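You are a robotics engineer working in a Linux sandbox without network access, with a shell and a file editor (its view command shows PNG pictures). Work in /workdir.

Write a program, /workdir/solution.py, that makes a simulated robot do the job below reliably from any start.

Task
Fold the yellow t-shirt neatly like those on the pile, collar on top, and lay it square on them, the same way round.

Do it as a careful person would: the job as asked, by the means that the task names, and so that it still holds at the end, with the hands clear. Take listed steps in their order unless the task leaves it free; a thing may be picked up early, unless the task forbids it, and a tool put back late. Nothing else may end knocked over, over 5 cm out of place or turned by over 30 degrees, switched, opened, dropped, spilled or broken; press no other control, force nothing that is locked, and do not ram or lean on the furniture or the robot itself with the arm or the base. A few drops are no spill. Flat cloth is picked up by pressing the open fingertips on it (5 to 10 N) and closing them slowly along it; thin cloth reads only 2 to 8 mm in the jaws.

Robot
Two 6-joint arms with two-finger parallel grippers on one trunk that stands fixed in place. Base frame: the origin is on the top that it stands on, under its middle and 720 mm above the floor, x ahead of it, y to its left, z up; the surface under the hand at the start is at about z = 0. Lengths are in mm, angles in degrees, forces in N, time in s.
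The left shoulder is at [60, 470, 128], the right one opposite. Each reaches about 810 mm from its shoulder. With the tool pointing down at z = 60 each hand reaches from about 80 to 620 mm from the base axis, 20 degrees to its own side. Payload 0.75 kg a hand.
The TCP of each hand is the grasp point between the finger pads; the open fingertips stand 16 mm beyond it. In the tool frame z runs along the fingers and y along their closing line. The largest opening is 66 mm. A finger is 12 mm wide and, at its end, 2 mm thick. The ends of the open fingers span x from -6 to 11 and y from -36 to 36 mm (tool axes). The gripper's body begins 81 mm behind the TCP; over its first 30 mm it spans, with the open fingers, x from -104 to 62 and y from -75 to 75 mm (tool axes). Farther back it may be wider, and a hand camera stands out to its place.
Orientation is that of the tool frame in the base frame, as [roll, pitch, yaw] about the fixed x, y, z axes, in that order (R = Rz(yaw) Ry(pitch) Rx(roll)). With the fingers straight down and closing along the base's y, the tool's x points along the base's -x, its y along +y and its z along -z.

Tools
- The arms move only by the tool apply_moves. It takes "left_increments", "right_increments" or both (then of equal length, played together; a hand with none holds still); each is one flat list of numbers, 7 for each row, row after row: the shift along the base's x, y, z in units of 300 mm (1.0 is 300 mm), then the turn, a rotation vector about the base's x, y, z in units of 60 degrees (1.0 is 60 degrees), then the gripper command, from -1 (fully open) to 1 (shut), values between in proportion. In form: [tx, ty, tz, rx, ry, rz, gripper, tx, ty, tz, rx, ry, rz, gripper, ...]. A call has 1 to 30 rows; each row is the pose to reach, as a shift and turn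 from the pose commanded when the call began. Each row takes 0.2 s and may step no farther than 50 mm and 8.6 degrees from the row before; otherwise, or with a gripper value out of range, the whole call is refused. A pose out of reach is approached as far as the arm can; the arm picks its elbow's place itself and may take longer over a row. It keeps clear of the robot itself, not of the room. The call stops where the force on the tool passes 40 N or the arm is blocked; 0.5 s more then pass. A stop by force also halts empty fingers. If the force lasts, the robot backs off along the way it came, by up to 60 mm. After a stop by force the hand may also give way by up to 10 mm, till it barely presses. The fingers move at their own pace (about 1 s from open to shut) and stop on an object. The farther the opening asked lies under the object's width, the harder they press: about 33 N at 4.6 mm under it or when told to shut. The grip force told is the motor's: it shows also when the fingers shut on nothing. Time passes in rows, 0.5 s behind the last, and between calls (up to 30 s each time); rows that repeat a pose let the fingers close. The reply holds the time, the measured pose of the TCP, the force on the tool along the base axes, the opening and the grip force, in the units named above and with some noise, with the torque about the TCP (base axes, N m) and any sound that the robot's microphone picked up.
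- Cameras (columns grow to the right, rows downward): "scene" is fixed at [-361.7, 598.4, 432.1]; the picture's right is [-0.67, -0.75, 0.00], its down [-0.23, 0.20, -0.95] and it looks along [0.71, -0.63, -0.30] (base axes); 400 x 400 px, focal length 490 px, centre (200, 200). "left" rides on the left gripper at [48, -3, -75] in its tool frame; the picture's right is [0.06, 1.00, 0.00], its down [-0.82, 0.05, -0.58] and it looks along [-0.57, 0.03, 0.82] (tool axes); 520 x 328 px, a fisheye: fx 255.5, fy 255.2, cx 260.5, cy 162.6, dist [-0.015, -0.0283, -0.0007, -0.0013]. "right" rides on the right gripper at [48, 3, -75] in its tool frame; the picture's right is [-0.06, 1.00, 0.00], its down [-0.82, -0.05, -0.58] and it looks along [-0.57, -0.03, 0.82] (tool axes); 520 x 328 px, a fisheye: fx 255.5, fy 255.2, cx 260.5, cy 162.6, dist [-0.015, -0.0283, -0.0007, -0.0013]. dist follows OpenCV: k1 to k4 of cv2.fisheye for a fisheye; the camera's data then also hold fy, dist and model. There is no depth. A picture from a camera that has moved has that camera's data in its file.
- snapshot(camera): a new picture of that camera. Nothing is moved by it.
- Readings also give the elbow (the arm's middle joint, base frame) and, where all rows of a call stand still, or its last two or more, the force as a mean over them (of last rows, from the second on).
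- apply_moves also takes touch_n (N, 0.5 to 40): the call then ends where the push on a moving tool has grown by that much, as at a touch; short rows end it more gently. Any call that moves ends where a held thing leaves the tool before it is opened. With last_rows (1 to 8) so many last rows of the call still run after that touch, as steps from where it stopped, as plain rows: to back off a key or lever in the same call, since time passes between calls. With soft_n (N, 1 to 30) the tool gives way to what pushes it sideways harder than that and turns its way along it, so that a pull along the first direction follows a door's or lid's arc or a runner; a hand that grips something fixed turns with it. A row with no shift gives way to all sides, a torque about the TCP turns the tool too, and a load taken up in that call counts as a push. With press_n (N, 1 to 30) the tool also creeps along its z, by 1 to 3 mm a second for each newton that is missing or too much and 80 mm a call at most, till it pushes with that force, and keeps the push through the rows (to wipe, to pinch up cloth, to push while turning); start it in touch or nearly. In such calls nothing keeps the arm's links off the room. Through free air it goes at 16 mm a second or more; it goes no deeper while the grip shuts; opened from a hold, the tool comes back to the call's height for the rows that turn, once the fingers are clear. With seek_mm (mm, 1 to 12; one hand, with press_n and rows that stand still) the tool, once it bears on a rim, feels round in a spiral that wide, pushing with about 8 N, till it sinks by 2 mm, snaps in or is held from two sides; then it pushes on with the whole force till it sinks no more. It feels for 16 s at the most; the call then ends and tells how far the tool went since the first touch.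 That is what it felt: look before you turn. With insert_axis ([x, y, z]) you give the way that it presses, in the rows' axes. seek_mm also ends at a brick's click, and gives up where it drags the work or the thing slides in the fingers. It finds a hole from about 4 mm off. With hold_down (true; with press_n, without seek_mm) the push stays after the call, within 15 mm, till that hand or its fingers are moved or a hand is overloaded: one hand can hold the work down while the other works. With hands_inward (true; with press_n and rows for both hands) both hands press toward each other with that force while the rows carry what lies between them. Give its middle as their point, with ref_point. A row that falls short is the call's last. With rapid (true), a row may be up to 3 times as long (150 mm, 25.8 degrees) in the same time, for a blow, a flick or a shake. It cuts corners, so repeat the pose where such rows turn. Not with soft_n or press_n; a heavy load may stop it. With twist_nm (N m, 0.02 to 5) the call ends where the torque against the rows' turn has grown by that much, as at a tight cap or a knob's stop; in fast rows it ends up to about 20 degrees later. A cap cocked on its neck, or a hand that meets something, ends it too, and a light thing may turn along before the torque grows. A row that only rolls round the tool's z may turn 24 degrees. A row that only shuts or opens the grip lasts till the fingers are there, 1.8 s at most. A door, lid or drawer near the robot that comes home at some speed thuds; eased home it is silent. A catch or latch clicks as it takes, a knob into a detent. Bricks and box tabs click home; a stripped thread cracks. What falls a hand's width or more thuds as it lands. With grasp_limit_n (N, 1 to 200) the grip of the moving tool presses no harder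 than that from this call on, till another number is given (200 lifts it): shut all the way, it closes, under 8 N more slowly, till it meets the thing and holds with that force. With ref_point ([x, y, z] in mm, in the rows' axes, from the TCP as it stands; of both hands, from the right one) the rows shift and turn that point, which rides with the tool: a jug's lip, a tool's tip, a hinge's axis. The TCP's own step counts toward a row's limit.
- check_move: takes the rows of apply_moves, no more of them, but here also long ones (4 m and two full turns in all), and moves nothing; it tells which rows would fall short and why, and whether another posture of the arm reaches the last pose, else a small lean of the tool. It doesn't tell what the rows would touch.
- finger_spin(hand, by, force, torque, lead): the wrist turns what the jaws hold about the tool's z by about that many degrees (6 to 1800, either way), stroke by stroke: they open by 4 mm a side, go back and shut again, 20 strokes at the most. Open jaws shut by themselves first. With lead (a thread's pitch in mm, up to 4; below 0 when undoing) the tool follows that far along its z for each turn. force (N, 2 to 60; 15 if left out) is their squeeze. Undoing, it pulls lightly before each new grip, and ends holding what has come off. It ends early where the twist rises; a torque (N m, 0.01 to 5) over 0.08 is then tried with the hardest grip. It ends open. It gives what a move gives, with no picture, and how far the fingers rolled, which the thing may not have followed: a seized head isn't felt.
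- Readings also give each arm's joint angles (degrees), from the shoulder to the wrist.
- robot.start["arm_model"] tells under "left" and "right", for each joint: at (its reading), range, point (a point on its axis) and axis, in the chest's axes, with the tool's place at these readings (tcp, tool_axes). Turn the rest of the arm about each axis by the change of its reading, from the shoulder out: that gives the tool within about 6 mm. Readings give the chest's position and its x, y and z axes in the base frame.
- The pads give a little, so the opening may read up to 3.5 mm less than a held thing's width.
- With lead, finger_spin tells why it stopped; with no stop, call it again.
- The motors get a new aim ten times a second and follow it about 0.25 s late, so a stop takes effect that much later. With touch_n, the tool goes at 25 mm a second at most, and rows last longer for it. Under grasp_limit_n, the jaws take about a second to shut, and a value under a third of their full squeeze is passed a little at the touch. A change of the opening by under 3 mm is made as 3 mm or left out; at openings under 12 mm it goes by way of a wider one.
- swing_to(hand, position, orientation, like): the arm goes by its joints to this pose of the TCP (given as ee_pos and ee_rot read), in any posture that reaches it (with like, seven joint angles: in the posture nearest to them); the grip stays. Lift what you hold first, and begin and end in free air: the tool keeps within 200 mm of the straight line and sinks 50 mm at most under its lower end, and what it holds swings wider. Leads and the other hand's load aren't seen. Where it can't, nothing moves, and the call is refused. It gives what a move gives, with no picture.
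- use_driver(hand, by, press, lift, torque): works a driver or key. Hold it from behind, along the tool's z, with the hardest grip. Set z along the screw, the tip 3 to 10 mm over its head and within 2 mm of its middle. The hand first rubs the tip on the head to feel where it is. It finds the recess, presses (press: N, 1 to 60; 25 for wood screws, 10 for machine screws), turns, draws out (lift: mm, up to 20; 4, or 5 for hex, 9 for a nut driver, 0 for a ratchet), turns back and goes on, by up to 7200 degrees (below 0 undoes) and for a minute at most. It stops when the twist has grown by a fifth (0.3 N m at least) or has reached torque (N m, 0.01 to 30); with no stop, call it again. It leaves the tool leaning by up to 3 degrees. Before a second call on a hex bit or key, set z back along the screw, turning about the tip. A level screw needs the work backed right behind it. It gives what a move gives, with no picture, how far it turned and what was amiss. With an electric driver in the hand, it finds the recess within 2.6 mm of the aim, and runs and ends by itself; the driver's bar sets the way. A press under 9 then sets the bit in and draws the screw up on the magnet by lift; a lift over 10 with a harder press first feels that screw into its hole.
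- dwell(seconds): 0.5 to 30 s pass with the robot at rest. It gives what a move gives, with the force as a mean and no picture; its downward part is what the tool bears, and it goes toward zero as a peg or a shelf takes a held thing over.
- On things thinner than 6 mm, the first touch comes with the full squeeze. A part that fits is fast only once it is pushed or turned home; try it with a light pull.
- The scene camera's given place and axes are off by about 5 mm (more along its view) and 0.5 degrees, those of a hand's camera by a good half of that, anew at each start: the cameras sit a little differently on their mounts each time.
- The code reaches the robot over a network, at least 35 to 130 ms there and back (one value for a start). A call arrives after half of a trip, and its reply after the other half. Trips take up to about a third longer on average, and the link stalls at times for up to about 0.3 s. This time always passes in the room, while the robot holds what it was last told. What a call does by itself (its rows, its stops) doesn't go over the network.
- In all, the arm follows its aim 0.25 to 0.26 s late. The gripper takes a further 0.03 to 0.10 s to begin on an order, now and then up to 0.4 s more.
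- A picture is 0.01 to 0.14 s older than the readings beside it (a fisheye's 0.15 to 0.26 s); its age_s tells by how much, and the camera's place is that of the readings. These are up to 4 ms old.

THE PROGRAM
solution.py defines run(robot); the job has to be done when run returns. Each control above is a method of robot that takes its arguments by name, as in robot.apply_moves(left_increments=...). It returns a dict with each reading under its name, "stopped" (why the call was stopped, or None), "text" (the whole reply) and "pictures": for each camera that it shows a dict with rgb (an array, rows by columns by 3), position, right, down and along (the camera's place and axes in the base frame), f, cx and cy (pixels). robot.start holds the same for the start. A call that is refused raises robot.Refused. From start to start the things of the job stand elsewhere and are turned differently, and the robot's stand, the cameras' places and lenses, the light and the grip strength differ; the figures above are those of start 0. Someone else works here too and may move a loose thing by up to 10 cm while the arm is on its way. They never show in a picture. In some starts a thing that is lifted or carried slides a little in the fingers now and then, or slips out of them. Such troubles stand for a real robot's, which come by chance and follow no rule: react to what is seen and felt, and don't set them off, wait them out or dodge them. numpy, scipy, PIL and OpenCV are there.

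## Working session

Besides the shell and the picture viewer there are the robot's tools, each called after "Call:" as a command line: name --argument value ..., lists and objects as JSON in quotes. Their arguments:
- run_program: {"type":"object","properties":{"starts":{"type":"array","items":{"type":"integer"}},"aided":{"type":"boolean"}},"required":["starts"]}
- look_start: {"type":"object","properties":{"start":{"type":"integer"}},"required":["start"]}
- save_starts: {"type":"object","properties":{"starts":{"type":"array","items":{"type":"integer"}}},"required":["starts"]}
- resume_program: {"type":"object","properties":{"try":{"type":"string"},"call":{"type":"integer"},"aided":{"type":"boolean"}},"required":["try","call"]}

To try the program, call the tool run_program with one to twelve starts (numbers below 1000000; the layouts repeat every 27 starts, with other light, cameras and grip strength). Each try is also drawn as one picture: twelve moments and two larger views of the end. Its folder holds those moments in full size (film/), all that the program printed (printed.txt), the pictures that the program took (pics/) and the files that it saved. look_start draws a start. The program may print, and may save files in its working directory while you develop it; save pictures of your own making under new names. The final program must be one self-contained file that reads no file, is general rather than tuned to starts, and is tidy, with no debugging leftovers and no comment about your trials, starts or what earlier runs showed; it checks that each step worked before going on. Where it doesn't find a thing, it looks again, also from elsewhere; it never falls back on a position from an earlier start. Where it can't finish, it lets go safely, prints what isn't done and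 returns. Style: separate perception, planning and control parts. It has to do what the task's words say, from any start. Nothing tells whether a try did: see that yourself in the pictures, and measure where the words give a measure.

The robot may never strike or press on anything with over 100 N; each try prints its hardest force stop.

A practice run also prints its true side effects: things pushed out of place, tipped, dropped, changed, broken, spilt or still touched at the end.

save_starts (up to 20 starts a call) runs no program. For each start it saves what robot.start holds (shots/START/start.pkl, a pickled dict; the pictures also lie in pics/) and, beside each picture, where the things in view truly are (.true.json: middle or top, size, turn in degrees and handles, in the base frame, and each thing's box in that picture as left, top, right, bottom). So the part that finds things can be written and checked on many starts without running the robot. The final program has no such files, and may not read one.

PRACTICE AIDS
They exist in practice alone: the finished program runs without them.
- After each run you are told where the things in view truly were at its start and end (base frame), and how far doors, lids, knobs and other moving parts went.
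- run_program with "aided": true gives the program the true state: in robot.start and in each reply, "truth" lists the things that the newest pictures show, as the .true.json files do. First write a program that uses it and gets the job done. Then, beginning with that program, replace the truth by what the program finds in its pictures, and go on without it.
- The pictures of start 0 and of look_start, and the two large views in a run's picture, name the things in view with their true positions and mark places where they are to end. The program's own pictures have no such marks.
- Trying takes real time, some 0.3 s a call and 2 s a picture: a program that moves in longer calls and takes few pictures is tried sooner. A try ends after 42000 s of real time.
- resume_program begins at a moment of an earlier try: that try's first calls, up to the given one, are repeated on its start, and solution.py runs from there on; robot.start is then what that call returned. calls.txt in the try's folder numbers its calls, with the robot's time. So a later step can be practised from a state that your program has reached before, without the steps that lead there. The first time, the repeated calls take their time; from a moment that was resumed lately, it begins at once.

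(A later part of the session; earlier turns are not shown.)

```bash
cd /workdir; grep -A9 "Drawing it nearer" runs/036_start149/log.txt runs/036_start203/log.txt runs/036_start230/log.txt -h | grep -E "Drawing|real|shift|Setback" | cut -c1-170; echo; sed -n '/Starting again/,$p' runs/036_start156/log.txt | grep -vE "pile|^  shift" | cut -c1-175 | head -70
```

```text
Drawing it nearer
  shift [ 0.8 -1.4]
  [299] t=445.2 real 18 l [307.9  74.2  20.1] F[-1.6  0.2 11.8] w60.2 
  [300] t=447.1 real 71 l [309.6  57.7  19.1] F[-0.9  3.7  7.3] w5.0 
  [303] t=448.1 real 32 l [309.6  57.9  19.2] F[-1.5  4.3  6.7] w5.0 
Setback: the fingers caught too little cloth
  [306] t=451.0 real 123 l [312.6  49.6  70.8] F[ 3.5 -4.4 -1.6] w46.0 r [ 341.2 -388.5  292. ] F[2.1 2.  2.2] w65.5 
Drawing it nearer
  shift [-0.6 -2.9]
  [239] t=340.7 real 24 l [314.3  42.6  20.3] F[-1.4  0.8  5.3] w60.1 
  [240] t=342.4 real 68 l [315.8  26.8  19.2] F[-1.4  4.4  5.9] w5.5 
  [243] t=343.4 real 31 l [315.8  26.8  19.3] F[-1.8  5.3  4. ] w4.4 
Setback: the fingers caught too little cloth
  [246] t=346.0 real 90 l [320.7  18.7  75.1] F[ 5.  -5.6 -0.4] w46.0 r [ 339.8 -388.4  293.1] F[3.1 1.  1.4] w65.6 
Drawing it nearer
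  shift [-0.4 -1.7]
  [243] t=353.9 real 19 l [340.   45.4  22.6] F[-0.4 -0.5  1. ] w59.8 
  [244] t=355.6 real 67 l [338.2  29.9  21. ] F[-2.5  4.3  3.2] w4.3 
  [247] t=356.5 real 45 l [338.3  29.6  21. ] F[-1.4  2.5  3.5] w4.3 
Setback: the fingers caught too little cloth
  [250] t=359.1 real 99 l [342.9  23.   80.6] F[ 2.9 -3.9 -0.8] w45.6 r [ 340.8 -386.9  291.4] F[2.3 1.9 2.5] w66.0 

Starting again: forced
STEP drag call 279 real 4324
Trailing the shirt from a corner
  [283] t=351.7 real 22 l [ 161.9 -169.6   56.3] F[ 0.2 -2.2  1.3] w45.5 
  [284] t=353.1 real 45 l [ 161.1 -169.5   54.9] F[-0.2  1.2  1.4] w1.8 
  [286] t=355.4 real 93 l [229.1 -90.6 306.3] F[-0.6  0.3 -3.1] w1.8 
  [288] t=357.3 real 51 l [260.    7.6 519.3] F[ 0.8  0.  -3.4] w1.8 
  [290] t=362.0 real 126 l [504.  396.5  24.2] F[-2.1 -0.4  3.7] w1.8 
  [292] t=363.9 real 37 l [505.8 399.   77.3] F[-0.7  0.7 -2.6] w46.0 
STEP lay_by_ends call 303 real 4781
Laying it out by two corners
  [308] t=388.4 real 20 l [507.6 381.7  17.7] F[0.2 0.1 9.3] w45.8 r [328.    1.6  20.7] F[ 1.9  1.2 11.3] w46.0 
  [309] t=394.0 real 204 l [508.4 381.8  17.9] F[-0.5 -0.1  9.1] w3.8 r [321.3   6.   20.5] F[-1.5 -0.9  9.9] w3.0 
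  [311] t=397.9 real 112 l [172.3 297.7 359.4] F[ 1.6 -3.1  3. ] w3.5 r [ 164.9 -138.7  359.1] F[2.5 6.  4.1] w2.8 
  [313] t=402.3 real 147 l [542.  292.8  20.4] F[-5.8  2.4  0.5] w3.5 r [ 547.6 -135.2   21.6] F[-7.9 -4.1  0.1] w2.8 
  [315] t=404.2 real 65 l [543.4 294.2  74.9] F[-0.7  0.1 -2.8] w46.2 r [ 548.3 -135.7   76.7] F[-0.3 -1.4 -2. ] w45.8 
STEP lay_by_hem call 326 real 5414
Laying it out by its hem
  [331] t=437.2 real 24 l [315.  -23.5  18.3] F[ 0.8 -3.   9.7] w46.0 r [ 549.1 -130.6   20.3] F[ 2.2  1.8 10.2] w45.5 
  [332] t=438.9 real 71 l [329.5 -17.2  18.1] F[-4.3  6.2  7.5] w3.5 r [ 543.6 -117.8   20.6] F[-4.1 -4.1  8.7] w4.8 
  [336] t=440.0 real 33 l [329.5 -17.2  18.1] F[-3.2  6.   7.3] w3.5 r [ 543.6 -117.7   20.6] F[-4.1 -3.5  7.8] w4.8 
  [340] t=446.4 real 179 l [388.4 322.5 440.3] F[ 4.6 -2.7  6.2] w3.0 r [190.1 155.5 429.6] F[-0.3 -2.7 -0.9] w3.0 
  [344] t=448.1 real 47 l [387.3 335.2 439.9] F[ 1.7 -0.6  0.8] w3.0 r [154.3 226.4 425.2] F[ -1.1 -10.6  -5.8] w3.0 
  [348] t=453.4 real 169 l [530.7 -64.3  14.9] F[-7.2  9.1  2.8] w3.0 r [ 299.9 -150.1   25. ] F[ 3.1  4.2 -0.5] w2.8 
  [352] t=456.2 real 91 l [533.9 -62.8  68.7] F[-0.2  0.7 -3.2] w45.5 r [ 298.3 -151.5   77.1] F[-0.4  0.1 -2.3] w46.0 
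STEP drag call 365 real 6205
Trailing the shirt from a corner
  [369] t=480.0 real 13 l [494.2 254.3  16.3] F[0.5 0.2 9.2] w45.0 
  [370] t=485.6 real 148 l [495.1 253.   15.9] F[-0.9 -1.5  8.9] w4.5 
  [372] t=488.1 real 60 l [497.5 242.1 315.5] F[-1.3  1.  -3.5] w4.0 
  [374] t=490.8 real 66 l [260.4   9.3 520. ] F[-1.9  5.5 -7.6] w4.0 
  [376] t=495.5 real 131 l [502.2 397.6  24.2] F[ 1.  -0.2  1.9] w4.0 
  [378] t=497.3 real 45 l [502.8 399.6  77.9] F[-0.4 -0.5 -2.7] w46.0 
STEP lay_by_ends call 389 real 6747
Laying it out by two corners
  [394] t=521.1 real 21 l [500.8 392.6  16.5] F[-0.2 -1.1 11.8] w45.2 r [298.2  42.1  19. ] F[1.7 2.3 8.3] w45.8 
  [395] t=526.7 real 175 l [501.8 391.9  16.3] F[-0.7 -0.2  8.2] w4.5 r [297.6  42.7  18.9] F[-2.4 -4.3  6.4] w3.2 
  [397] t=530.5 real 102 l [172.4 291.3 361.1] F[ 2.  -2.   2.5] w4.2 r [ 172.  -131.5  358.4] F[1.8 6.3 4.9] w3.0 
  [399] t=534.8 real 160 l [540.1 288.2  20.2] F[-6.4  1.6  2.1] w4.2 r [ 551.6 -128.3   20.8] F[-8.5 -4.9 -0.5] w3.0 
  [401] t=536.5 real 49 l [542.  288.7  76. ] F[-0.9  0.7 -3.2] w45.5 r [ 553.8 -127.6   75.3] F[ 0.   0.3 -2.5] w46.2 
STEP lay_by_hem call 412 real 7332
Laying it out by its hem
  [417] t=564.3 real 26 l [349.8 -90.1  18.6] F[ 1.8 -3.2  4.6] w45.5 r [ 554.2 -126.9   22.2] F[0.9 1.6 8.8] w46.0 
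  [418] t=565.5 real 40 l [359.5 -84.1  18.3] F[ 3.6 -9.5  7.1] w2.8 r [ 548.7 -117.4   22.2] F[-5.  -3.7  9.3] w3.5 
  [422] t=566.6 real 27 l [359.6 -83.9  18.3] F[ 4.1 -9.3  7.4] w2.8 r [ 548.8 -117.3   22.2] F[-4.1 -4.1 10.2] w3.5 
  [426] t=572.6 real 174 l [370.  309.3 440.8] F[-4.6  0.5 -7.5] w2.8 r [229.6 129.8 429. ] F[ 0.9 -1.8 -1.2] w3.5 
  [430] t=575.1 real 60 l [371.2 348.1 442. ] F[ 2.4 -2.8  4.8] w2.8 r [169.2 250.8 421.3] F[  1.7 -10.8  -4.9] w3.2 
  [434] t=580.5 real 154 l [513.3 -81.3  16.1] F[-9.6  9.1  2.7] w2.8 r [ 310.  -146.7   27.7] F[5.  4.2 1.7] w3.2 
  [438] t=583.0 real 69 l [523.3 -73.5  67.2] F[-0.5  0.9 -2.5] w46.5 r [ 306.  -149.7   77. ] F[-0.7 -0.5 -3.1] w46.0 
STEP drag call 451 real 8024
Trailing the shirt from a corner
  [454] t=603.1 real 15 l [182.1  85.5  18.2] F[-0.3  1.1  7.8] w45.8 
  [455] t=608.7 real 183 l [179.3  83.2  17.9] F[ 0.5 -4.3  9.9] w5.5 
  [457] t=611.2 real 75 l [140.9  93.8 316.2] F[-1.6  5.4 -4.5] w3.2 
  [459] t=614.3 real 88 l [259.6   6.6 518.7] F[-3.3  5.3 -7.4] w3.0 
  [461] t=619.0 real 108 l [503.3 395.5  22.7] F[-0.6 -0.2  1.6] w3.2 
  [463] t=621.0 real 22 l [504.  396.9  77.6] F[-0.8 -0.8 -1.7] w46.0 
STEP lay_by_ends call 474 real 8580
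CUT
```

View /workdir/runs/036_start156/film.png

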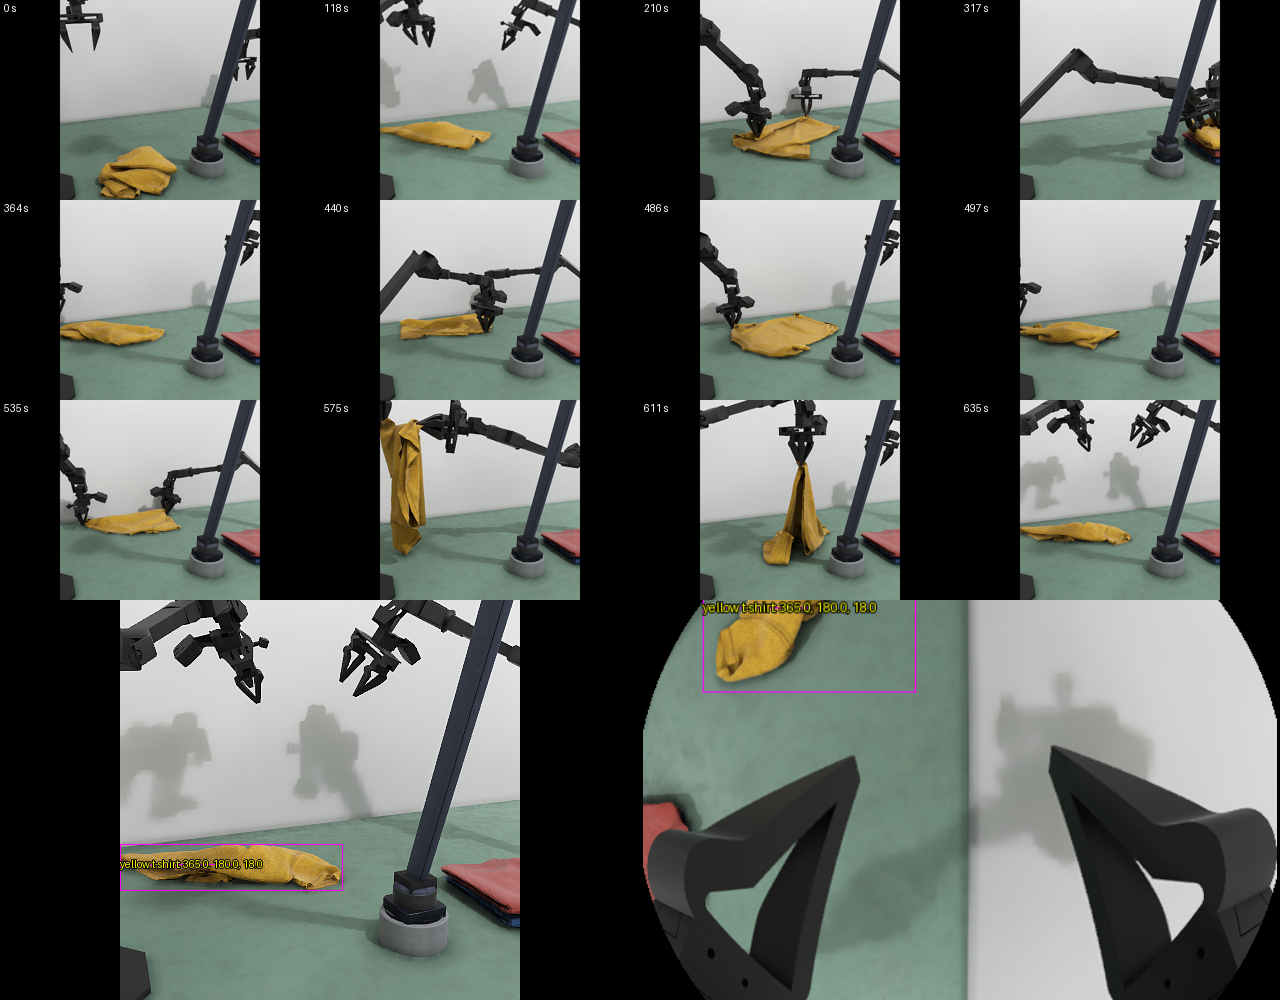

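```bash
cd /workdir; ls; ls runs | tail -20; wc -l src/*.py; diff -rq src src_036; cmp solution.py dev/solution_B.py && echo same
```

```text
cache
dev
locks
pics
runs
shots
solution.py
src
src_019
src_020
src_024
src_025
src_026
src_027
src_028
src_031
src_032
src_032b
src_036
src_B
start0
034_start120
034_start122
034_start127
034_start129
034_start130
034_start132
034_start133
034_start134
036_start137
036_start142
036_start144
036_start149
036_start150
036_start152
036_start156
036_start157
036_start176
036_start203
036_start230
036_start257
   193 src/a_geometry.py
   456 src/b_perception.py
   212 src/c_shape.py
   414 src/d_planning.py
   202 src/e_control.py
   292 src/f_job.py
    90 src/z_a.py
    21 src/z_p.py
    24 src/z_q.py
    16 src/z_r.py
  1920 total
same
```

```bash
cd /workdir; cat src/f_job.py
```

```text
# ---------------------------------------------------------------------------
# The job
# ---------------------------------------------------------------------------

STEP_LIMIT, ROUND_STEPS = 46, 13
# The strip is made a little wider at its hem, so that a pinch at the folded shirt's side gets both halves.
TAPER = 1.5
# The half with the collar is made this much longer than the pile, and is carried this far below the collar.
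OVERLAP, BELOW_COLLAR = 12.0, 73.0
# The strip bulges by this much once it is folded in half; its first side rolls this far over the line aimed at.
BULGE, OVERROLL = 8.0, 10.0
TRAILS = {"left": 470.0, "right": 170.0}
# How far the fingers may close askew, and how far the hands tip, to carry the folded shirt; the best come first.
EASY_CARRIES = list(itertools.product((10.0, 30.0), (0.0, 15.0, 25.0)))
HARD_CARRIES = list(itertools.product((30.0, 90.0), (15.0, 35.0, 45.0, 55.0)))


class Job:
    """Looks at the shirt, checks the last step, and has the hands do the next."""

    def __init__(self, robot):
        self.room = Room()
        self.hands = Hands(robot, self.room)
        self.stage = self.survey
        self.reference = self.placement = None
        self.shapes, self.held, self.misses = [], [], []
        self.lays = self.tries = 0
        self.steps_left, self.leeway, self.flaw = STEP_LIMIT, 1.0, None

    def enter(self, stage):
        self.stage, self.tries = stage, 0

    def require(self, condition, trouble):
        """Begin anew with spreading the shirt unless the condition holds."""
        if not condition:
            self.enter(self.spread)
            raise Setback(trouble)

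    # Looking

    def survey(self):
        self.hands.bend_elbows()
        views = self.hands.views(LOOK + LOOK_AGAIN + SURVEY)
        calibrate(self.hands.arms, views)
        self.reference = table_texture(views)
        self.room.walls = find_walls(views)
        self.room.pile, self.room.pile_top = find_pile(views)
        self.placement = choose_placement(self.room, self.room.pile.width - BULGE)
        self.enter(self.spread)

    def views(self, stations):
        views = self.hands.views(stations)
        for view in views:
            register(view, self.reference)
        return views

    def outline(self, views, thickness):
        """The shirt's outline, on the table or on the pile."""
        outline = Outline(views, thickness)
        bed = float(self.room.surface(outline.centre))
        return Outline(views, bed + thickness) if bed else outline

    def look(self, thickness, stations=LOOK):
        """See where the pile and the shirt lie now; where the shirt is not all seen, look from elsewhere too."""
        views = self.views(stations)
        pile = follow_pile(views, self.room.pile, self.room.pile_top) or self.room.pile
        moved, self.room.pile = length(pile.centre - self.room.pile.centre) > 20.0, pile
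        if moved:
            self.placement = choose_placement(self.room, pile.width - BULGE)
        try:
            outline = self.outline(views, thickness)
            if outline.poorly_seen < 0.02:
                return outline
        except Setback:
            pass
        return self.outline(views + self.views(LOOK_AGAIN), thickness)

    # Moving the cloth

    def attempt(self, action, outline, options):
        """Carry out the first of the options, pairs of grips and ways, that the hands can reach.

        Returns where the hands have let go.
        """
        for grips, ways in options:
            spots = np.array([grip.point for grip in grips.values()])
            if sum(length(spots[:, None] - miss).min(1).max() < 25.0 for miss in self.misses) >= 2:
                continue
            try:
                plan = self.hands.planner.carry(grips, ways)
            except Unreachable:
                continue
            print(action)
            self.misses.append(spots)
            self.hands.carry(plan, outline)
            self.misses.clear()
            return {hand: way[-1].point for hand, way in ways.items()}
        self.misses.clear()
        raise Unreachable("the hands cannot reach the shirt as it lies")

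    def drag(self, outline, corners):
        """Hang the shirt from one corner and trail it out on the table.

        From where the left hand cannot get at it well, the right hand only fetches it to the middle.
        """
        aside = length(outline.centre - SHOULDER["right"][:2]) < 400.0 and not self.room.surface(outline.centre)
        ends = self.attempt("Trailing the shirt from a corner", outline, (
            ({hand: grip}, {hand: dragging(self.room, grip, grip.inward + 180.0 + swerve, more, TRAILS[hand])})
            for hand in (HANDS[::-1] if aside else HANDS) for grip in map(outline.grip, corners)
            for swerve in (0.0, -45.0, 45.0, -90.0, 90.0) for more in (0.0, 360.0, -360.0)))
        self.held, self.lays = [] if "right" in ends else [ends["left"]], 0

    def lay_by_ends(self, outline, corners):
        """Hold the shirt by two corners, the left hand's first, and lay it out away from the robot."""
        grips = dict(zip(HANDS, map(outline.grip, corners)))
        gap = min(length(grips["left"].point - grips["right"].point) + 10.0, SLEEVE_GAP)
        pile_side = max(self.room.pile.place([side * self.room.pile.width / 2, self.room.pile.length / 2])[1]
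                        for side in (1, -1))
        middle = np.array([min(self.room.wall_distance(np.array([300.0, 0.0])) + 225.0, 590.0),
                           np.clip(pile_side + 185.0, 70.0, 130.0)])
        ends = {hand: middle + [0.0, SIDE[hand] * gap / 2] for hand in HANDS}
        closings = {hand: -15.0 * SIDE[hand] for hand in HANDS}
        self.attempt("Laying it out by two corners", outline, (
            (grips, laying(self.room, grips, ends, 0.0, SLEEVE_HANG, drag, closings)) for drag in (90.0, 40.0, 0.0)))
        self.held = list(ends.values())

    def lay_by_hem(self, outline, hem):
        """Hold the shirt by its hem corners and lay it in its place, the other side up unless it was just laid so."""
        frame, turning = self.placement.frame, bool(self.held)
        sides = {hand: -SIDE[hand] if turning else SIDE[hand] for hand in HANDS}
        grips = {hand: outline.edge_grip(Corner(hem.corners[side], hem.axis + side * 45.0), hem.axis + side * 45.0,
                                         hem.axis) for hand, side in sides.items()}
        gap = length(swept(grips["left"]) - swept(grips["right"])) + hem.slack + 2.0
        ends = {hand: frame.place([SIDE[hand] * gap / 2, HEM[1] + 25.0]) for hand in HANDS}
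        self.attempt("Laying it out by its hem", outline, (
            (grips, laying(self.room, grips, ends, frame.heading + 180.0, HEM_HANG - 10.0, drag, None, float(turning)))
            for drag in (70.0, 45.0, 20.0, -10.0)))
        self.held = []

    def fold_side(self, outline, frame, fold, sleeve, hem):
        """Roll a side over the fold line: the left hand takes the sleeve, the right one the hem."""
        side, along = round(unit(fold[0])[0]), frame.local(outline.points)[:, 1]
        toward = frame.heading + 90.0 * side
        sleeves = [outline.edge_grip(outline.outermost(toward + 180.0, along > 60.0), toward, toward)]
        hems = [outline.edge_grip(outline.outermost(toward + 135.0 * side, along < 0.0),
                                  frame.heading + side * 45.0, toward)]
        hems += [outline.edge_grip(outline.outermost(toward + 180.0, np.abs(along - level) < 6.0), toward, toward)
                 for level in np.maximum(HEM[1], along.min() - 10.0) + np.array([35.0, 55.0, 75.0])]
        options = [{hand: grip for hand, grip in zip(HANDS, pair) if grip}
                   for pair in itertools.product(sleeves if sleeve else [None], hems if hem else [None])]
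        self.attempt("Folding in a side", outline, (
            (grips, {hand: folding(grip, frame, fold) for hand, grip in grips.items()}) for grips in options))

    def fold_half(self, outline, strip):
        """Take the strip by its shoulders and lay them on its hem."""
        size = self.room.pile.length + OVERLAP
        options = ({hand: outline.shoulder_grip(strip, SIDE[hand], slant) for hand in HANDS}
                   for slant in (45.0, 54.0, 62.0, 70.0))
        self.attempt("Folding it in half", outline, (
            (grips, {hand: halving(grip, strip, size) for hand, grip in grips.items()}) for grips in options))

    def lay_on_pile(self, outline, packet):
        """Take the folded shirt by both sides, and lay it on the pile.

        Where the hands would have to tip far for that, the shirt is first drawn nearer to the left arm.
        """
        below = BELOW_COLLAR + 10.0 * len(self.misses)
        grips = spaced({hand: outline.side_grip(packet, -SIDE[hand], below) for hand in HANDS})
        try:
            self.attempt("Laying it on the pile", outline, (
                ({hand: grip._replace(skew=skew) for hand, grip in grips.items()},
                 stacking(self.room, grips, packet, dodge, comb))
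                for skew, dodge in EASY_CARRIES + self.tries * HARD_CARRIES for comb in (COMB, 20.0, 0.0)))
        except Unreachable:
            if self.tries:
                raise
            grip, self.tries = outline.fold_grip(packet), 1
            with contextlib.suppress(Unreachable):
                self.attempt("Drawing it nearer", outline, [({"left": grip}, {"left": sliding(grip)})])

    # The stages

    def spread(self):
        """Take the next step toward a shirt that lies flat and face down in its place."""
        outline = self.look(3.0)
        shape = self.placement.fitted(outline)
        frame = shape.frame
        if shape.misfit(outline) > SHIRT_FITS or abs(wrap(frame.heading - self.placement.frame.heading)) > 12.0:
            hem = self.lays < 6 and (spread_hem(outline) or trailing_hem(outline, self.held))
            pair = self.lays < 3 and far_pair(outline, self.held)
        elif neckline_strength(outline.views, "yellow", frame.place([0.0, COLLAR[1]]), frame.heading, 3.0) > FRONT_SEAM:
            # Face up: drawn out by its far side, the shirt comes to lie so that it can be turned over.
            hem, pair = None, [outline.outermost(frame.heading - turn) for turn in (75.0, 135.0)]
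            self.lays = 0
        elif self.tries < 2 and shape.sleeve_tucked(outline):
            # Hung from the other sleeve, this one falls out.
            self.tries += 1
            return self.drag(outline, [outline.outermost(frame.heading - 75.0)])
        elif shape.roughness(outline) > 1.0 + 0.2 * self.tries:
            # Hung from its sleeves, the shirt falls smooth again.
            hem, pair = None, [outline.outermost(frame.heading + turn) for turn in (-75.0, 75.0)]
            self.lays, self.tries = 0, self.tries + 1
        else:
            self.shapes, self.held = [shape], []
            self.enter(self.fold_sides)
            with contextlib.suppress(Unreachable):
                return self.fold_sides(outline)
            # Where a side is out of reach, the shirt is laid in its place once more.
            self.enter(self.spread)
            hem, pair = spread_hem(outline), None
        self.lays += 1
        for lay, corners in [(self.lay_by_hem, hem), (self.lay_by_ends, pair)]:
            if corners:
                with contextlib.suppress(Unreachable):
                    return lay(outline, corners)

        def awkwardness(corner):
            return (corner.angle + 0.8 * abs(wrap(outward("left", outline.centre) - corner.inward))
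                    + 200.0 * any(length(corner.point - point) < 100.0 for point in self.held))

        return self.drag(outline, sorted(outline.corners(), key=awkwardness))

    def fold_sides(self, outline=None):
        """Fold in the far side and then the near one, until nothing stands out."""
        outline = outline or self.look(6.0)
        shape = min((shape.fitted(outline) for shape in self.shapes), key=lambda shape: shape.misfit(outline))
        self.shapes, points = [shape], shape.frame.local(outline.points)
        half = (self.room.pile.width - BULGE) / 2
        near = np.clip(2 * half - shape.folds[0][1], half - 18.0, half + 18.0) if shape.folds else half
        for index, fold in enumerate([(TAPER, half + OVERROLL), (180.0 - TAPER, near)]):
            outside = points[beyond_fold(points, *fold)[0][:, 0] > 25.0, 1]
            sleeve, hem = (outside > 0.0).any(), (outside < -100.0).any()
            if sleeve or hem:
                self.tries += 1
                self.require(self.tries <= 5, "the sides do not stay folded")
                if index == len(shape.folds):
                    self.shapes.append(shape.folded_along(fold))
                return self.fold_side(outline, shape.frame, fold, sleeve, hem)
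        self.enter(self.halve)
        self.halve(outline)

    def halve(self, outline=None):
        outline = outline or self.look(8.0)
        strip = outline.long_box(self.shapes[0].frame.heading)
        self.require(strip.length > 380.0 and strip.width < self.room.pile.width + 45.0,
                     "the folded sides do not make a straight strip")
        self.fold_half(outline, strip)
        self.enter(self.stack)

    def stack(self):
        """Carry a neatly folded shirt to the pile; the job is done once it is seen to lie neatly there."""
        outline = self.look(14.0, LOOK + self.hands.stations_over(self.room.pile))
        arrived = bool(self.room.surface(outline.centre))
        toward = self.room.pile.heading if arrived else self.shapes[0].frame.heading + 180.0
        packet = Packet(outline, toward, self.room.pile)
        self.flaw = packet.fold_flaw(self.leeway) or (packet.place_flaw if arrived else packet.loft_flaw)(self.leeway)
        if self.flaw and self.steps_left > ROUND_STEPS:
            print("Starting again:", self.flaw)
            self.leeway = min(self.leeway + 0.08, 1.24)
            self.enter(self.spread)
            self.drag(outline, [outline.outermost(packet.box.heading + turn) for turn in (0.0, 45.0, -45.0)])
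        elif arrived:
            print(f"It measures {packet.box.width:.0f} by {packet.box.length:.0f} mm,",
                  f"and its edges lie within {packet.offset():.0f} mm of the pile's")
            self.hands.travel({})
            self.enter(None)
        else:
            self.lay_on_pile(outline, packet.box)

    def step(self):
        """Run the present stage. After a setback the hands let go, so that the next step starts with a new look."""
        self.steps_left -= 1
        try:
            return self.stage()
        except (Setback, self.hands.robot.Refused) as trouble:
            print("Setback:", trouble)
            if isinstance(trouble, Unreachable):
                self.enter(self.spread)
        self.hands.let_go()


def run(robot):
    job = Job(robot)
    while job.stage and job.steps_left:
        job.step()
    if job.stage:
        print("Not done: the yellow t-shirt has not been folded and laid on the pile.")
    elif job.flaw:
        print("Not done: the yellow t-shirt is on the pile, but", job.flaw + ".")
    else:
        print("The yellow t-shirt lies neatly folded on the pile.")
```

```bash
cd /workdir; cat src/d_planning.py
```

```text
# ---------------------------------------------------------------------------
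# Planning: free space and the hands' paths
# ---------------------------------------------------------------------------

# Balls that cover a hand: place from the fingertips in tool axes, and radius.
HAND_BALLS = np.array([
    [0, -36, -4, 8], [0, 36, -4, 8], [0, -42, -55, 18], [0, 42, -55, 18],
    [0, -52, -112, 26], [0, 0, -112, 28], [0, 52, -112, 26], [45, 0, -100, 22],
    [-76, 0, -130, 32], [-35, 0, -140, 32], [0, 0, -165, 36], [0, 0, -215, 36]], float)
BALL_RADII = np.r_[HAND_BALLS[:, 3], [30.0] * 4]
FINGER_BALLS = 4
ROBOT_MARGINS = np.r_[[10.0] * 2, [15.0] * 10, [26.0] * 4]
BALL_TRAVEL = np.outer(np.sign(HAND_BALLS[:, 1]) * (np.arange(len(HAND_BALLS)) < FINGER_BALLS), [0.0, 0.5, 0.0])
ELBOW_RADIUS, HAND_GAP = 55.0, 30.0
HOVER, PILE_MARGIN = 45.0, 30.0

# A waypoint: the turn counts from the pinch, the pace is in mm a row, and a rest ends a leg.
# `flipped` tells how far the pinched cloth is turned over; `lean` tips the tool.
# The fingers let go with the last waypoint's `opening`.
Way = namedtuple("Way", "point height turn pace rest flipped lean opening",
                 defaults=(0.0, 40.0, False, 0.0, (0.0, 0.0), PINCH_OPENING))
Stance = namedtuple("Stance", "cost closing yaw tilt")
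Path = namedtuple("Path", "tips tools")
Carry = namedtuple("Carry", "grips paths paces rests opening")


def balls(links, opening=FULL_OPENING):
    places = HAND_BALLS[:, :3] + np.multiply.outer(opening - FULL_OPENING, BALL_TRAVEL)
    hand = links.tip[..., None, :] + places @ np.swapaxes(links.tool, -1, -2)
    share = np.array([0.15, 0.3, 0.45, 0.6])[:, None]
    forearm = links.wrist[..., None, :] * (1 - share) + links.elbow[..., None, :] * share
    return np.concatenate([hand, forearm], -2)


def gap_between(first, second, opening=FULL_OPENING):
    """The free distance between two arms' hands and forearms."""
    distances = length(balls(first, opening)[..., :, None, :] - balls(second, opening)[..., None, :, :])
    return (distances - BALL_RADII[:, None] - BALL_RADII).min((-1, -2))


def swept(grip):
    return grip.point + grip.sweep * unit(grip.closing)


def cant(grip):
    """How far the hand tips so that its inner finger stands as much higher as the cloth is thick."""
    return np.degrees(grip.thickness / grip.opening)


def pinching_tool(grip, stance):
    lean = np.asarray(stance.tilt)[..., None] * unit(stance.yaw) + cant(grip) * unit(stance.closing)
    return tool_axes(stance.yaw, lean)


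def view_pose(hand, tip, lean, spin):
    toward = outward(hand, tip)
    return np.array(tip, float), tool_axes(toward + SIDE[hand] * spin, lean * unit(toward))


class Room:
    """What the hands keep clear of: the table, the walls and the pile."""

    def __init__(self):
        self.walls = unit(np.array([-90.0, 90.0])), np.full(2, LEAST_SIDE_ROOM)
        self.pile, self.pile_top = None, 0.0

    def wall_distance(self, xy):
        normals, distances = self.walls
        return (distances - xy @ normals.T).min(-1)

    def surface(self, xy, margin=0.0):
        if self.pile is None:
            return np.zeros(np.shape(xy)[:-1])
        return self.pile_top * (self.pile.distance(xy) < margin)

    def clearance(self, links, opening=FULL_OPENING):
        """The least free distance round an arm; only the fingers may touch down."""
        centres = balls(links, opening)
        xy, z = centres[..., :2], centres[..., 2]
        free = self.wall_distance(xy) - 10.0 - BALL_RADII
        above = z - self.surface(xy, BALL_RADII) - BALL_RADII
        elbow = self.wall_distance(links.elbow[..., :2]) - ELBOW_RADIUS
        return np.min([free.min(-1), above[..., FINGER_BALLS:].min(-1), elbow], 0)


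class Planner:
    """Chooses how the hands stand to pinch the cloth and how they lean as they carry it."""

    LEANS = np.arange(-45.0, 101.0, 5.0)

    def __init__(self, arms, room):
        self.arms, self.room = arms, room

    def links(self, hand, tips, tools):
        return self.arms[hand].links(self.arms[hand].joints(tips, tools))

    def clearance(self, hand, joints, opening=FULL_OPENING):
        """The least free distance round an arm. The robot keeps off its own body by the joints as they are read."""
        body = robot_distance(balls(forward(hand, joints), opening)) - BALL_RADII - ROBOT_MARGINS
        return np.minimum(body.min(-1), self.room.clearance(self.arms[hand].links(joints), opening))

    def feasible(self, hand, tips, tools, opening=FULL_OPENING):
        joints = self.arms[hand].joints(tips, tools)
        return (joint_margin(joints) > 0) & (self.clearance(hand, joints, opening) > 0)

    def stances(self, hand, grip, floor):
        """The stances in which the hand can pinch, best first."""
        skew, flip, tilt = (grid.ravel() for grid in np.meshgrid(
            np.arange(-90.0, 90.0, 10.0), [0.0, 180.0], np.arange(-42.0, 43.0, 7.0)))
        yaw = grip.closing - 90.0 + skew + flip
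        tools = pinching_tool(grip, Stance(0.0, grip.closing + skew, yaw, tilt))
        usable = np.all([self.feasible(hand, at_height(grip.point, floor + z), tools) for z in (0.0, HOVER)], 0)
        usable &= np.abs(skew) <= grip.skew
        cost = (np.abs(skew) + np.maximum(np.abs(skew) - 45.0, 0.0) + 0.5 * np.abs(tilt) + tilt ** 2 / 300.0
                + 7.0 * (1.0 - unit(yaw - grip.inward)[:, 0]))
        order = np.flatnonzero(usable)[np.argsort(cost[usable])]
        return [Stance(cost[i], grip.closing + skew[i], yaw[i], tilt[i]) for i in order]

    def path(self, hand, grip, stance, samples, openings, other_arm=None):
        """The path through the samples that leans the tool as little as the arm and the other arm allow, or None."""
        tips = samples[:, :3].copy()
        tips[0, :2] = grip.point + grip.sweep * unit(stance.closing)
        yaws = stance.yaw + samples[:, 3] + samples[:, 4] * wrap(2 * (grip.over - stance.closing))
        travelled = np.r_[0.0, np.cumsum(length(np.diff(tips, axis=0)))]
        kept = (np.clip(1.0 - travelled / 300.0, float(grip.steady), 1.0)[:, None] * stance.tilt * unit(yaws)
                + cant(grip) * unit(stance.closing + samples[:, 3]) + samples[:, 5:])
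        radial = unit(outward(hand, tips))
        tools = tool_axes(yaws[:, None], kept[:, None] + self.LEANS[:, None] * radial[:, None])
        cost = np.where(self.feasible(hand, tips[:, None], tools, openings[:, None]), np.abs(self.LEANS), np.inf)
        if other_arm:
            gap = gap_between(self.links(hand, tips[:, None], tools), Links(*(part[:, None] for part in other_arm)),
                              openings[:, None])
            cost += np.maximum(HAND_GAP + 6.0 - gap, 0.0) ** 2
        change = np.abs(self.LEANS[:, None] - self.LEANS)
        change = np.where(change <= 10.0, change ** 2, np.inf)
        total, choices = np.where(self.LEANS == 0.0, 0.0, np.inf), []
        for row in cost[1:]:
            choices.append((total + change).argmin(1))
            total = (total + change).min(1) + row
        if not np.isfinite(total.min()):
            return None
        steps = [total.argmin()]
        for choice in reversed(choices):
            steps.append(choice[steps[-1]])
        leans = self.LEANS[steps[::-1]]
        leans = np.where(leans < 0.0, leans, ndimage.maximum_filter1d(leans, 3))
        leans = ndimage.uniform_filter1d(leans, 3)
        leans[0] = 0.0
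        path = Path(tips, tool_axes(yaws, kept + leans[:, None] * radial))
        joints = self.arms[hand].joints(*path)
        return path if np.abs(np.diff(joints, axis=0)).max() < 30.0 and joint_margin(joints).min() > -3.0 else None

    def carry(self, grips, ways):
        """Plan pinching as `grips` tell and going along `ways`; the last leg is that of the opened hands."""
        floors = {hand: float(self.room.surface(grip.point, PILE_MARGIN)) + grip.thickness / 2
                  for hand, grip in grips.items()}
        marks = {hand: np.array([[*swept(grip), floors[hand], 0.0, 0.0, 0.0, 0.0]]
                                + [[*way.point, way.height, way.turn, way.flipped, *way.lean] for way in ways[hand]])
                 for hand, grip in grips.items()}
        stretches = np.max([length(np.diff(mark, axis=0) * [1, 1, 1, 3, 200, 3, 3]) for mark in marks.values()], 0)
        counts = np.ceil(stretches / 20.0 + 1e-6).astype(int)
        stops = np.r_[0, np.cumsum(counts)]
        samples = {hand: np.stack([np.interp(np.arange(stops[-1] + 1), stops, column) for column in mark.T], -1)
                   for hand, mark in marks.items()}
        lead = next(iter(ways.values()))
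        paces = np.repeat([way.pace for way in lead], counts)
        rests = [0] + [stop for stop, way in zip(stops[1:], lead) if way.rest]
        openings = np.where(np.arange(stops[-1] + 1) < rests[-2], 12.0, lead[-1].opening)

        @functools.lru_cache(None)
        def alone(hand, stance):
            return self.path(hand, grips[hand], stance, samples[hand], openings)

        def pinch_poses(hand, stance):
            tips, tools = alone(hand, stance)
            return Path(np.array([at_height(grips[hand].point, floors[hand]), tips[0]]), tools[[0, 0]])

        def together(choice):
            paths = {hand: alone(hand, stance) for hand, stance in choice.items()}
            for other, hand in itertools.permutations(grips, 2):
                if not self.apart(paths, openings):
                    paths[hand] = self.path(hand, grips[hand], choice[hand], samples[hand], openings,
                                            self.links(other, *paths[other])) or paths[hand]
            return paths if self.apart(paths, openings) else None

        stances = [[(hand, stance) for stance in self.stances(hand, grips[hand], floors[hand])[:60]] for hand in grips]
        choices = sorted(itertools.product(*stances), key=lambda choice: sum(stance.cost for _, stance in choice))
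        possible = (dict(choice) for choice in choices if all(alone(*entry) for entry in choice)
                    and self.apart({entry[0]: pinch_poses(*entry) for entry in choice}, np.array([FULL_OPENING, 12.0])))
        best, least = None, np.inf
        for choice in itertools.islice(possible, 40):
            cost = sum(stance.cost for stance in choice.values())
            if cost >= least:
                break
            paths = together(choice)
            if paths:
                leans = np.degrees(np.arccos([min(-path.tools[rests[-2], 2, 2], 1.0) for path in paths.values()]))
                cost += np.sum(np.maximum(leans - 45.0, 0.0))
                if cost < least:
                    best, least = Carry(grips, paths, paces, rests, lead[-1].opening), cost
        if best is None:
            raise Unreachable("the hands cannot reach that far")
        return best

    def apart(self, paths, opening=FULL_OPENING):
        links = [self.links(hand, *path) for hand, path in paths.items()]
        return len(links) < 2 or gap_between(*links, opening).min() > HAND_GAP

    def parked(self, hand):
        return self.arms[hand].joints(*view_pose(hand, (340, 380 * SIDE[hand], 280), 15, 90))

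    def leg(self, starts, ends):
        """How crowded a straight joint move of both arms is, and its paths, with the hands' spins timed best."""
        share = np.linspace(0.0, 1.0, 31)[:, None]
        timings = [np.hstack([share] * 5 + [spin])
                   for spin in (share, np.minimum(2 * share, 1.0), np.maximum(2 * share - 1, 0.0))]
        options = [[starts[hand] + timing * (ends[hand] - starts[hand]) for timing in timings] for hand in HANDS]

        def crowding(pair):
            links = [self.arms[hand].links(joints) for hand, joints in zip(HANDS, pair)]
            spare = [gap_between(*links) - HAND_GAP, *map(self.clearance, HANDS, pair)]
            return (np.minimum(spare, 0.0) ** 2).sum()

        best = min(itertools.product(*options), key=crowding)
        return crowding(best), best

    def route(self, starts, ends):
        """Joint paths of both arms through free air: at once, one after the other, or with one parked between."""
        detours = [[]] + [[{**starts, hand: ends[hand]}] for hand in HANDS] \
            + [[{**pose, hand: self.parked(hand)} for pose in (starts, ends)] for hand in HANDS]
        routes = []
        for stops in detours:
            legs = [self.leg(*pair) for pair in zip([starts] + stops, stops + [ends])]
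            routes.append((sum(crowding for crowding, _ in legs), [paths for _, paths in legs]))
            if routes[-1][0] < 50.0:
                break
        return dict(zip(HANDS, np.concatenate(min(routes, key=lambda route: route[0])[1], 1)))


# ---------------------------------------------------------------------------
# Planning: what to do with the cloth
# ---------------------------------------------------------------------------

REACH = 725.0
PINCH_DEPTH = 14.0
SLEEVE_GAP = 446.0
SLEEVE_HANG, HEM_HANG = 315.0, 410.0
SAG, DRAWN = 100.0, 105.0
LET_GO, RETREAT = 5.0, 60.0
FOLD_ROUND = 10.0
AHEAD = 7.0
RELEASE_OPENING, COMB = 30.0, 36.0
LEAST_SPAN, SLIDE = 108.0, 120.0


def choose_placement(room, width):
    """Where the flat shirt is to lie so that the hands reach all its folds with most to spare."""
    x, y, toward = (grid.ravel() for grid in np.meshgrid(
        np.arange(240.0, 480.0, 8.0), np.arange(-20.0, 240.0, 8.0), np.arange(85.0, 128.0, 2.5)))
    centres = np.stack([x, y], -1)
    axes = unit(np.stack([toward - 90.0, toward], -1))

    def place(*points):
        return centres[:, None] + np.array(points) @ axes

    def reach(hand, *points):
        return REACH - length(place(*points) - SHOULDER[hand][:2])

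    near = np.array([-1, 1])
    hem, sleeve = HEM + PINCH_DEPTH * unit(135.0), SLEEVE + PINCH_DEPTH * unit(195.0)
    hung = hem + [0.0, HEM_HANG + 20.0]
    outline = place(*SHIRT.points[::3])
    margins = [reach("right", hem, hem * near), reach("left", sleeve),
               reach("left", [width / 2 - 12.0, hem[1]]) + 15.0, reach("right", [12.0 - width / 2, 185.0]),
               room.wall_distance(place(hem, sleeve)) - 45.0,
               room.pile.distance(outline) - 5.0, room.pile.distance(place(hem * near)) - 45.0,
               length(outline) - POST_FOOT_RADIUS - 20.0, length(place(sleeve * near)) - 125.0,
               reach("right", hung * near) - 10.0]
    best = np.hstack(margins).min(1).argmax()
    return Shape(centres[best], toward[best])


def letting_go(last, floor, comb=(0.0, 0.0)):
    """Come to rest over the end of a way, open, move on by `comb` to flatten the pinched cloth, and rise."""
    last = last._replace(height=floor + LET_GO, pace=22.0, rest=False)
    combed = last._replace(point=last.point + comb)
    return [last._replace(rest=True), combed, combed._replace(height=floor + RETREAT, pace=40.0, rest=True)]


def dragging(room, grip, escape, extra_turn, trail):
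    """Pull a corner out toward `escape`, let the shirt hang from it and draw it `trail` far over the table."""
    start = np.array([260.0, -10.0])
    toward = next((angle for angle in np.arange(50.0, 90.0, 2.0)
                   if room.wall_distance(start + trail * unit(angle)) > 110.0), 90.0)
    turn, forth = wrap(toward + 180.0 - grip.inward) + extra_turn, unit(toward)
    clear = grip.point + 80.0 * unit(escape)
    floor = float(room.surface(grip.point, PILE_MARGIN))
    return [Way(grip.point + 20.0 * unit(escape), 2 * floor + 35.0), Way(clear, 3 * floor + 100.0),
            Way(0.8 * clear + 0.2 * start, 300.0, 0.4 * turn, 45.0, True), Way(start, 520.0, turn, 45.0, True),
            Way(start + 60.0 * forth, 450.0, turn, 35.0), Way(start + (trail - 40.0) * forth, 60.0, turn, 45.0),
            *letting_go(Way(start + trail * forth, 0.0, turn), 0.0)]


def span(points):
    """The middle, heading and length of the line from the right hand's point to the left's."""
    across = points["left"] - points["right"]
    return points["right"] + across / 2, 90.0 + wrap(heading(across) - 90.0), length(across)


def spaced(grips):
    """The grips at a folded shirt's sides, with their sweeps cut short so that both hands have room."""
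    lack = max(LEAST_SPAN - length(swept(grips["left"]) - swept(grips["right"])), 0.0)
    return {hand: grip._replace(sweep=grip.sweep - lack / 2) for hand, grip in grips.items()}


def hanging(room, grips, tops, height, closings=None, flipped=0.0, lean=np.zeros(2), rests=(1.0,)):
    """Lift the cloth with both hands until it hangs free, and bring them over `tops`.

    The hands end up tipped by `lean`, and closing along `closings` if they are given.
    They stop to feel for the cloth at the shares of the way that `rests` tells.
    """
    first, last = span({hand: swept(grip) for hand, grip in grips.items()}), span(tops)
    ways = {}
    for hand, grip in grips.items():
        turn = last[1] - first[1]
        if closings:
            turn += wrap(2 * (closings[hand] - grip.closing - turn)) / 2
        ways[hand] = [Way(swept(grip), float(room.surface(grip.point, PILE_MARGIN)) + 40.0, pace=30.0,
                          flipped=0.2 * flipped)]
        for share, lift, pace in [(0.1, 0.55, 45.0), (0.3, 0.95, 45.0), (0.57, 1.0, 45.0), (0.85, 1.0, 45.0),
                                  (1.0, 1.0, 20.0)]:
            middle, across, gap = (a + share * (b - a) for a, b in zip(first, last))
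            ways[hand].append(Way(middle + SIDE[hand] * gap / 2 * unit(across), lift * height, share * turn,
                                  pace, share in rests, 0.5 * flipped, share * lean))
    return ways


def laying(room, grips, ends, toward, hang, drag, closings=None, flipped=0.0):
    """Let the shirt hang from both hands, and draw it out on the table along `toward` to end at `ends`."""
    forth = unit(toward)
    ways = hanging(room, grips, {hand: end - (hang + drag - 20.0) * forth for hand, end in ends.items()},
                   hang + 25.0, closings, flipped)
    for hand, way in ways.items():
        low = Way(ends[hand] - (drag + 25.0) * forth, 40.0, way[-1].turn, flipped=flipped)
        way += [way[-1]._replace(point=way[-1].point + 45.0 * forth, height=hang - 13.0, rest=False),
                low, *letting_go(low._replace(point=ends[hand]), 0.0)]
    return ways


def lowering(first, last, forth, hang, floor):
    """Lay cloth that hangs at one waypoint down along `forth` up to another, without pulling it over its bed."""
    back = length(last.point - first.point)
    return [Way(last.point - min((1.0 - ahead) * hang, back) * forth, floor + rise * hang, last.turn, 30.0, False,
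                first.flipped + ahead * (last.flipped - first.flipped),
                first.lean + ahead * np.subtract(last.lean, first.lean))
            for ahead, rise in [(0.0, 1.0), (0.3, 0.78), (0.6, 0.52), (0.85, 0.28)]]


def stacking(room, grips, packet, dodge, comb):
    """Let the folded shirt hang from its collar's end, and lay it on the pile from its folded edge on.

    Tipped by `dodge`, the hands hold the folded edge farther out and so keep off the robot's post.
    """
    forth = unit(room.pile.heading)
    spots = {hand: packet.local(swept(grip)) for hand, grip in grips.items()}
    hang = np.mean([spot[1] for spot in spots.values()]) + packet.length / 2

    def spare(point):
        return robot_distance(at_height(point, room.pile_top)) - 22.0 - RELEASE_OPENING / 2

    aside = np.clip(spare(room.pile.place(spots["right"])), -12.0, 0.0)
    ends = {hand: room.pile.place(spot + [aside, AHEAD]) for hand, spot in spots.items()}
    back = max(0.8 - dodge / 50.0, 0.1) * hang * forth
    ways = hanging(room, grips, {hand: end - back for hand, end in ends.items()},
                   room.pile_top + hang + 15.0, lean=-dodge * forth, rests=(0.3, 1.0))
    for hand, way in ways.items():
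        last = Way(ends[hand], 0.0, way[-1].turn, lean=min(20.0 - dodge, 0.0) * forth, opening=RELEASE_OPENING)
        stroke = np.clip(spare(last.point), 0.0, comb) * -unit(grips[hand].closing + last.turn)
        way += [*lowering(way[-1], last, forth, hang - 10.0, room.pile_top + 5.0),
                *letting_go(last, room.pile_top + 12.0, stroke)]
    return ways


def sliding(grip):
    """Draw the folded shirt over the table by its pinched edge."""
    forth, first = -unit(grip.inward), Way(swept(grip), 18.0, pace=25.0)
    last = first._replace(point=first.point + SLIDE * forth, opening=RELEASE_OPENING)
    return [first, last, *letting_go(last, 8.0, COMB * forth)]


def halving(grip, strip, size):
    """Lift the strip by a shoulder, which draws its hem within easy reach, and lay the shoulder on the hem.

    The upper half comes out `size` long.
    """
    forth, start = -unit(strip.heading), swept(grip)
    across, along = strip.local(start)
    upper = size - (strip.length / 2 - along)
    top = Way(start - 10.0 * forth, SAG + DRAWN, pace=35.0, rest=True, flipped=0.5)
    aside = 6.0 * np.sign(across) * unit(strip.heading - 90.0)
    last = Way(start + aside + (2 * upper + FOLD_ROUND - DRAWN) * forth, 0.0, flipped=1.0)
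    return [Way(top.point, 40.0, pace=30.0, flipped=0.2), top,
            *lowering(top, last, forth, upper, 10.0), *letting_go(last, 12.0, 45.0 * forth)]


def folding(grip, frame, fold):
    """A low arc that rolls the cloth over until its folded edge lies on the fold line."""
    beyond, normal = beyond_fold(frame.local(grip.point), *fold)
    start, end = swept(grip), grip.point + (2 * beyond - 4.0) * (frame.place(-normal) - frame.centre)
    top = min(37.0 + 0.28 * length(end - start), 90.0)
    arc = [(0.06, 0.55, 0.2), (0.25, 0.9, 0.45), (0.5, 1.0, 0.7), (0.75, 0.85, 0.9), (0.93, 0.6, 1.0)]
    return [*(Way(start + share * (end - start), rise * top, pace=32.0, flipped=flipped)
              for share, rise, flipped in arc), *letting_go(Way(end, 0.0, flipped=1.0), 7.0)]
```

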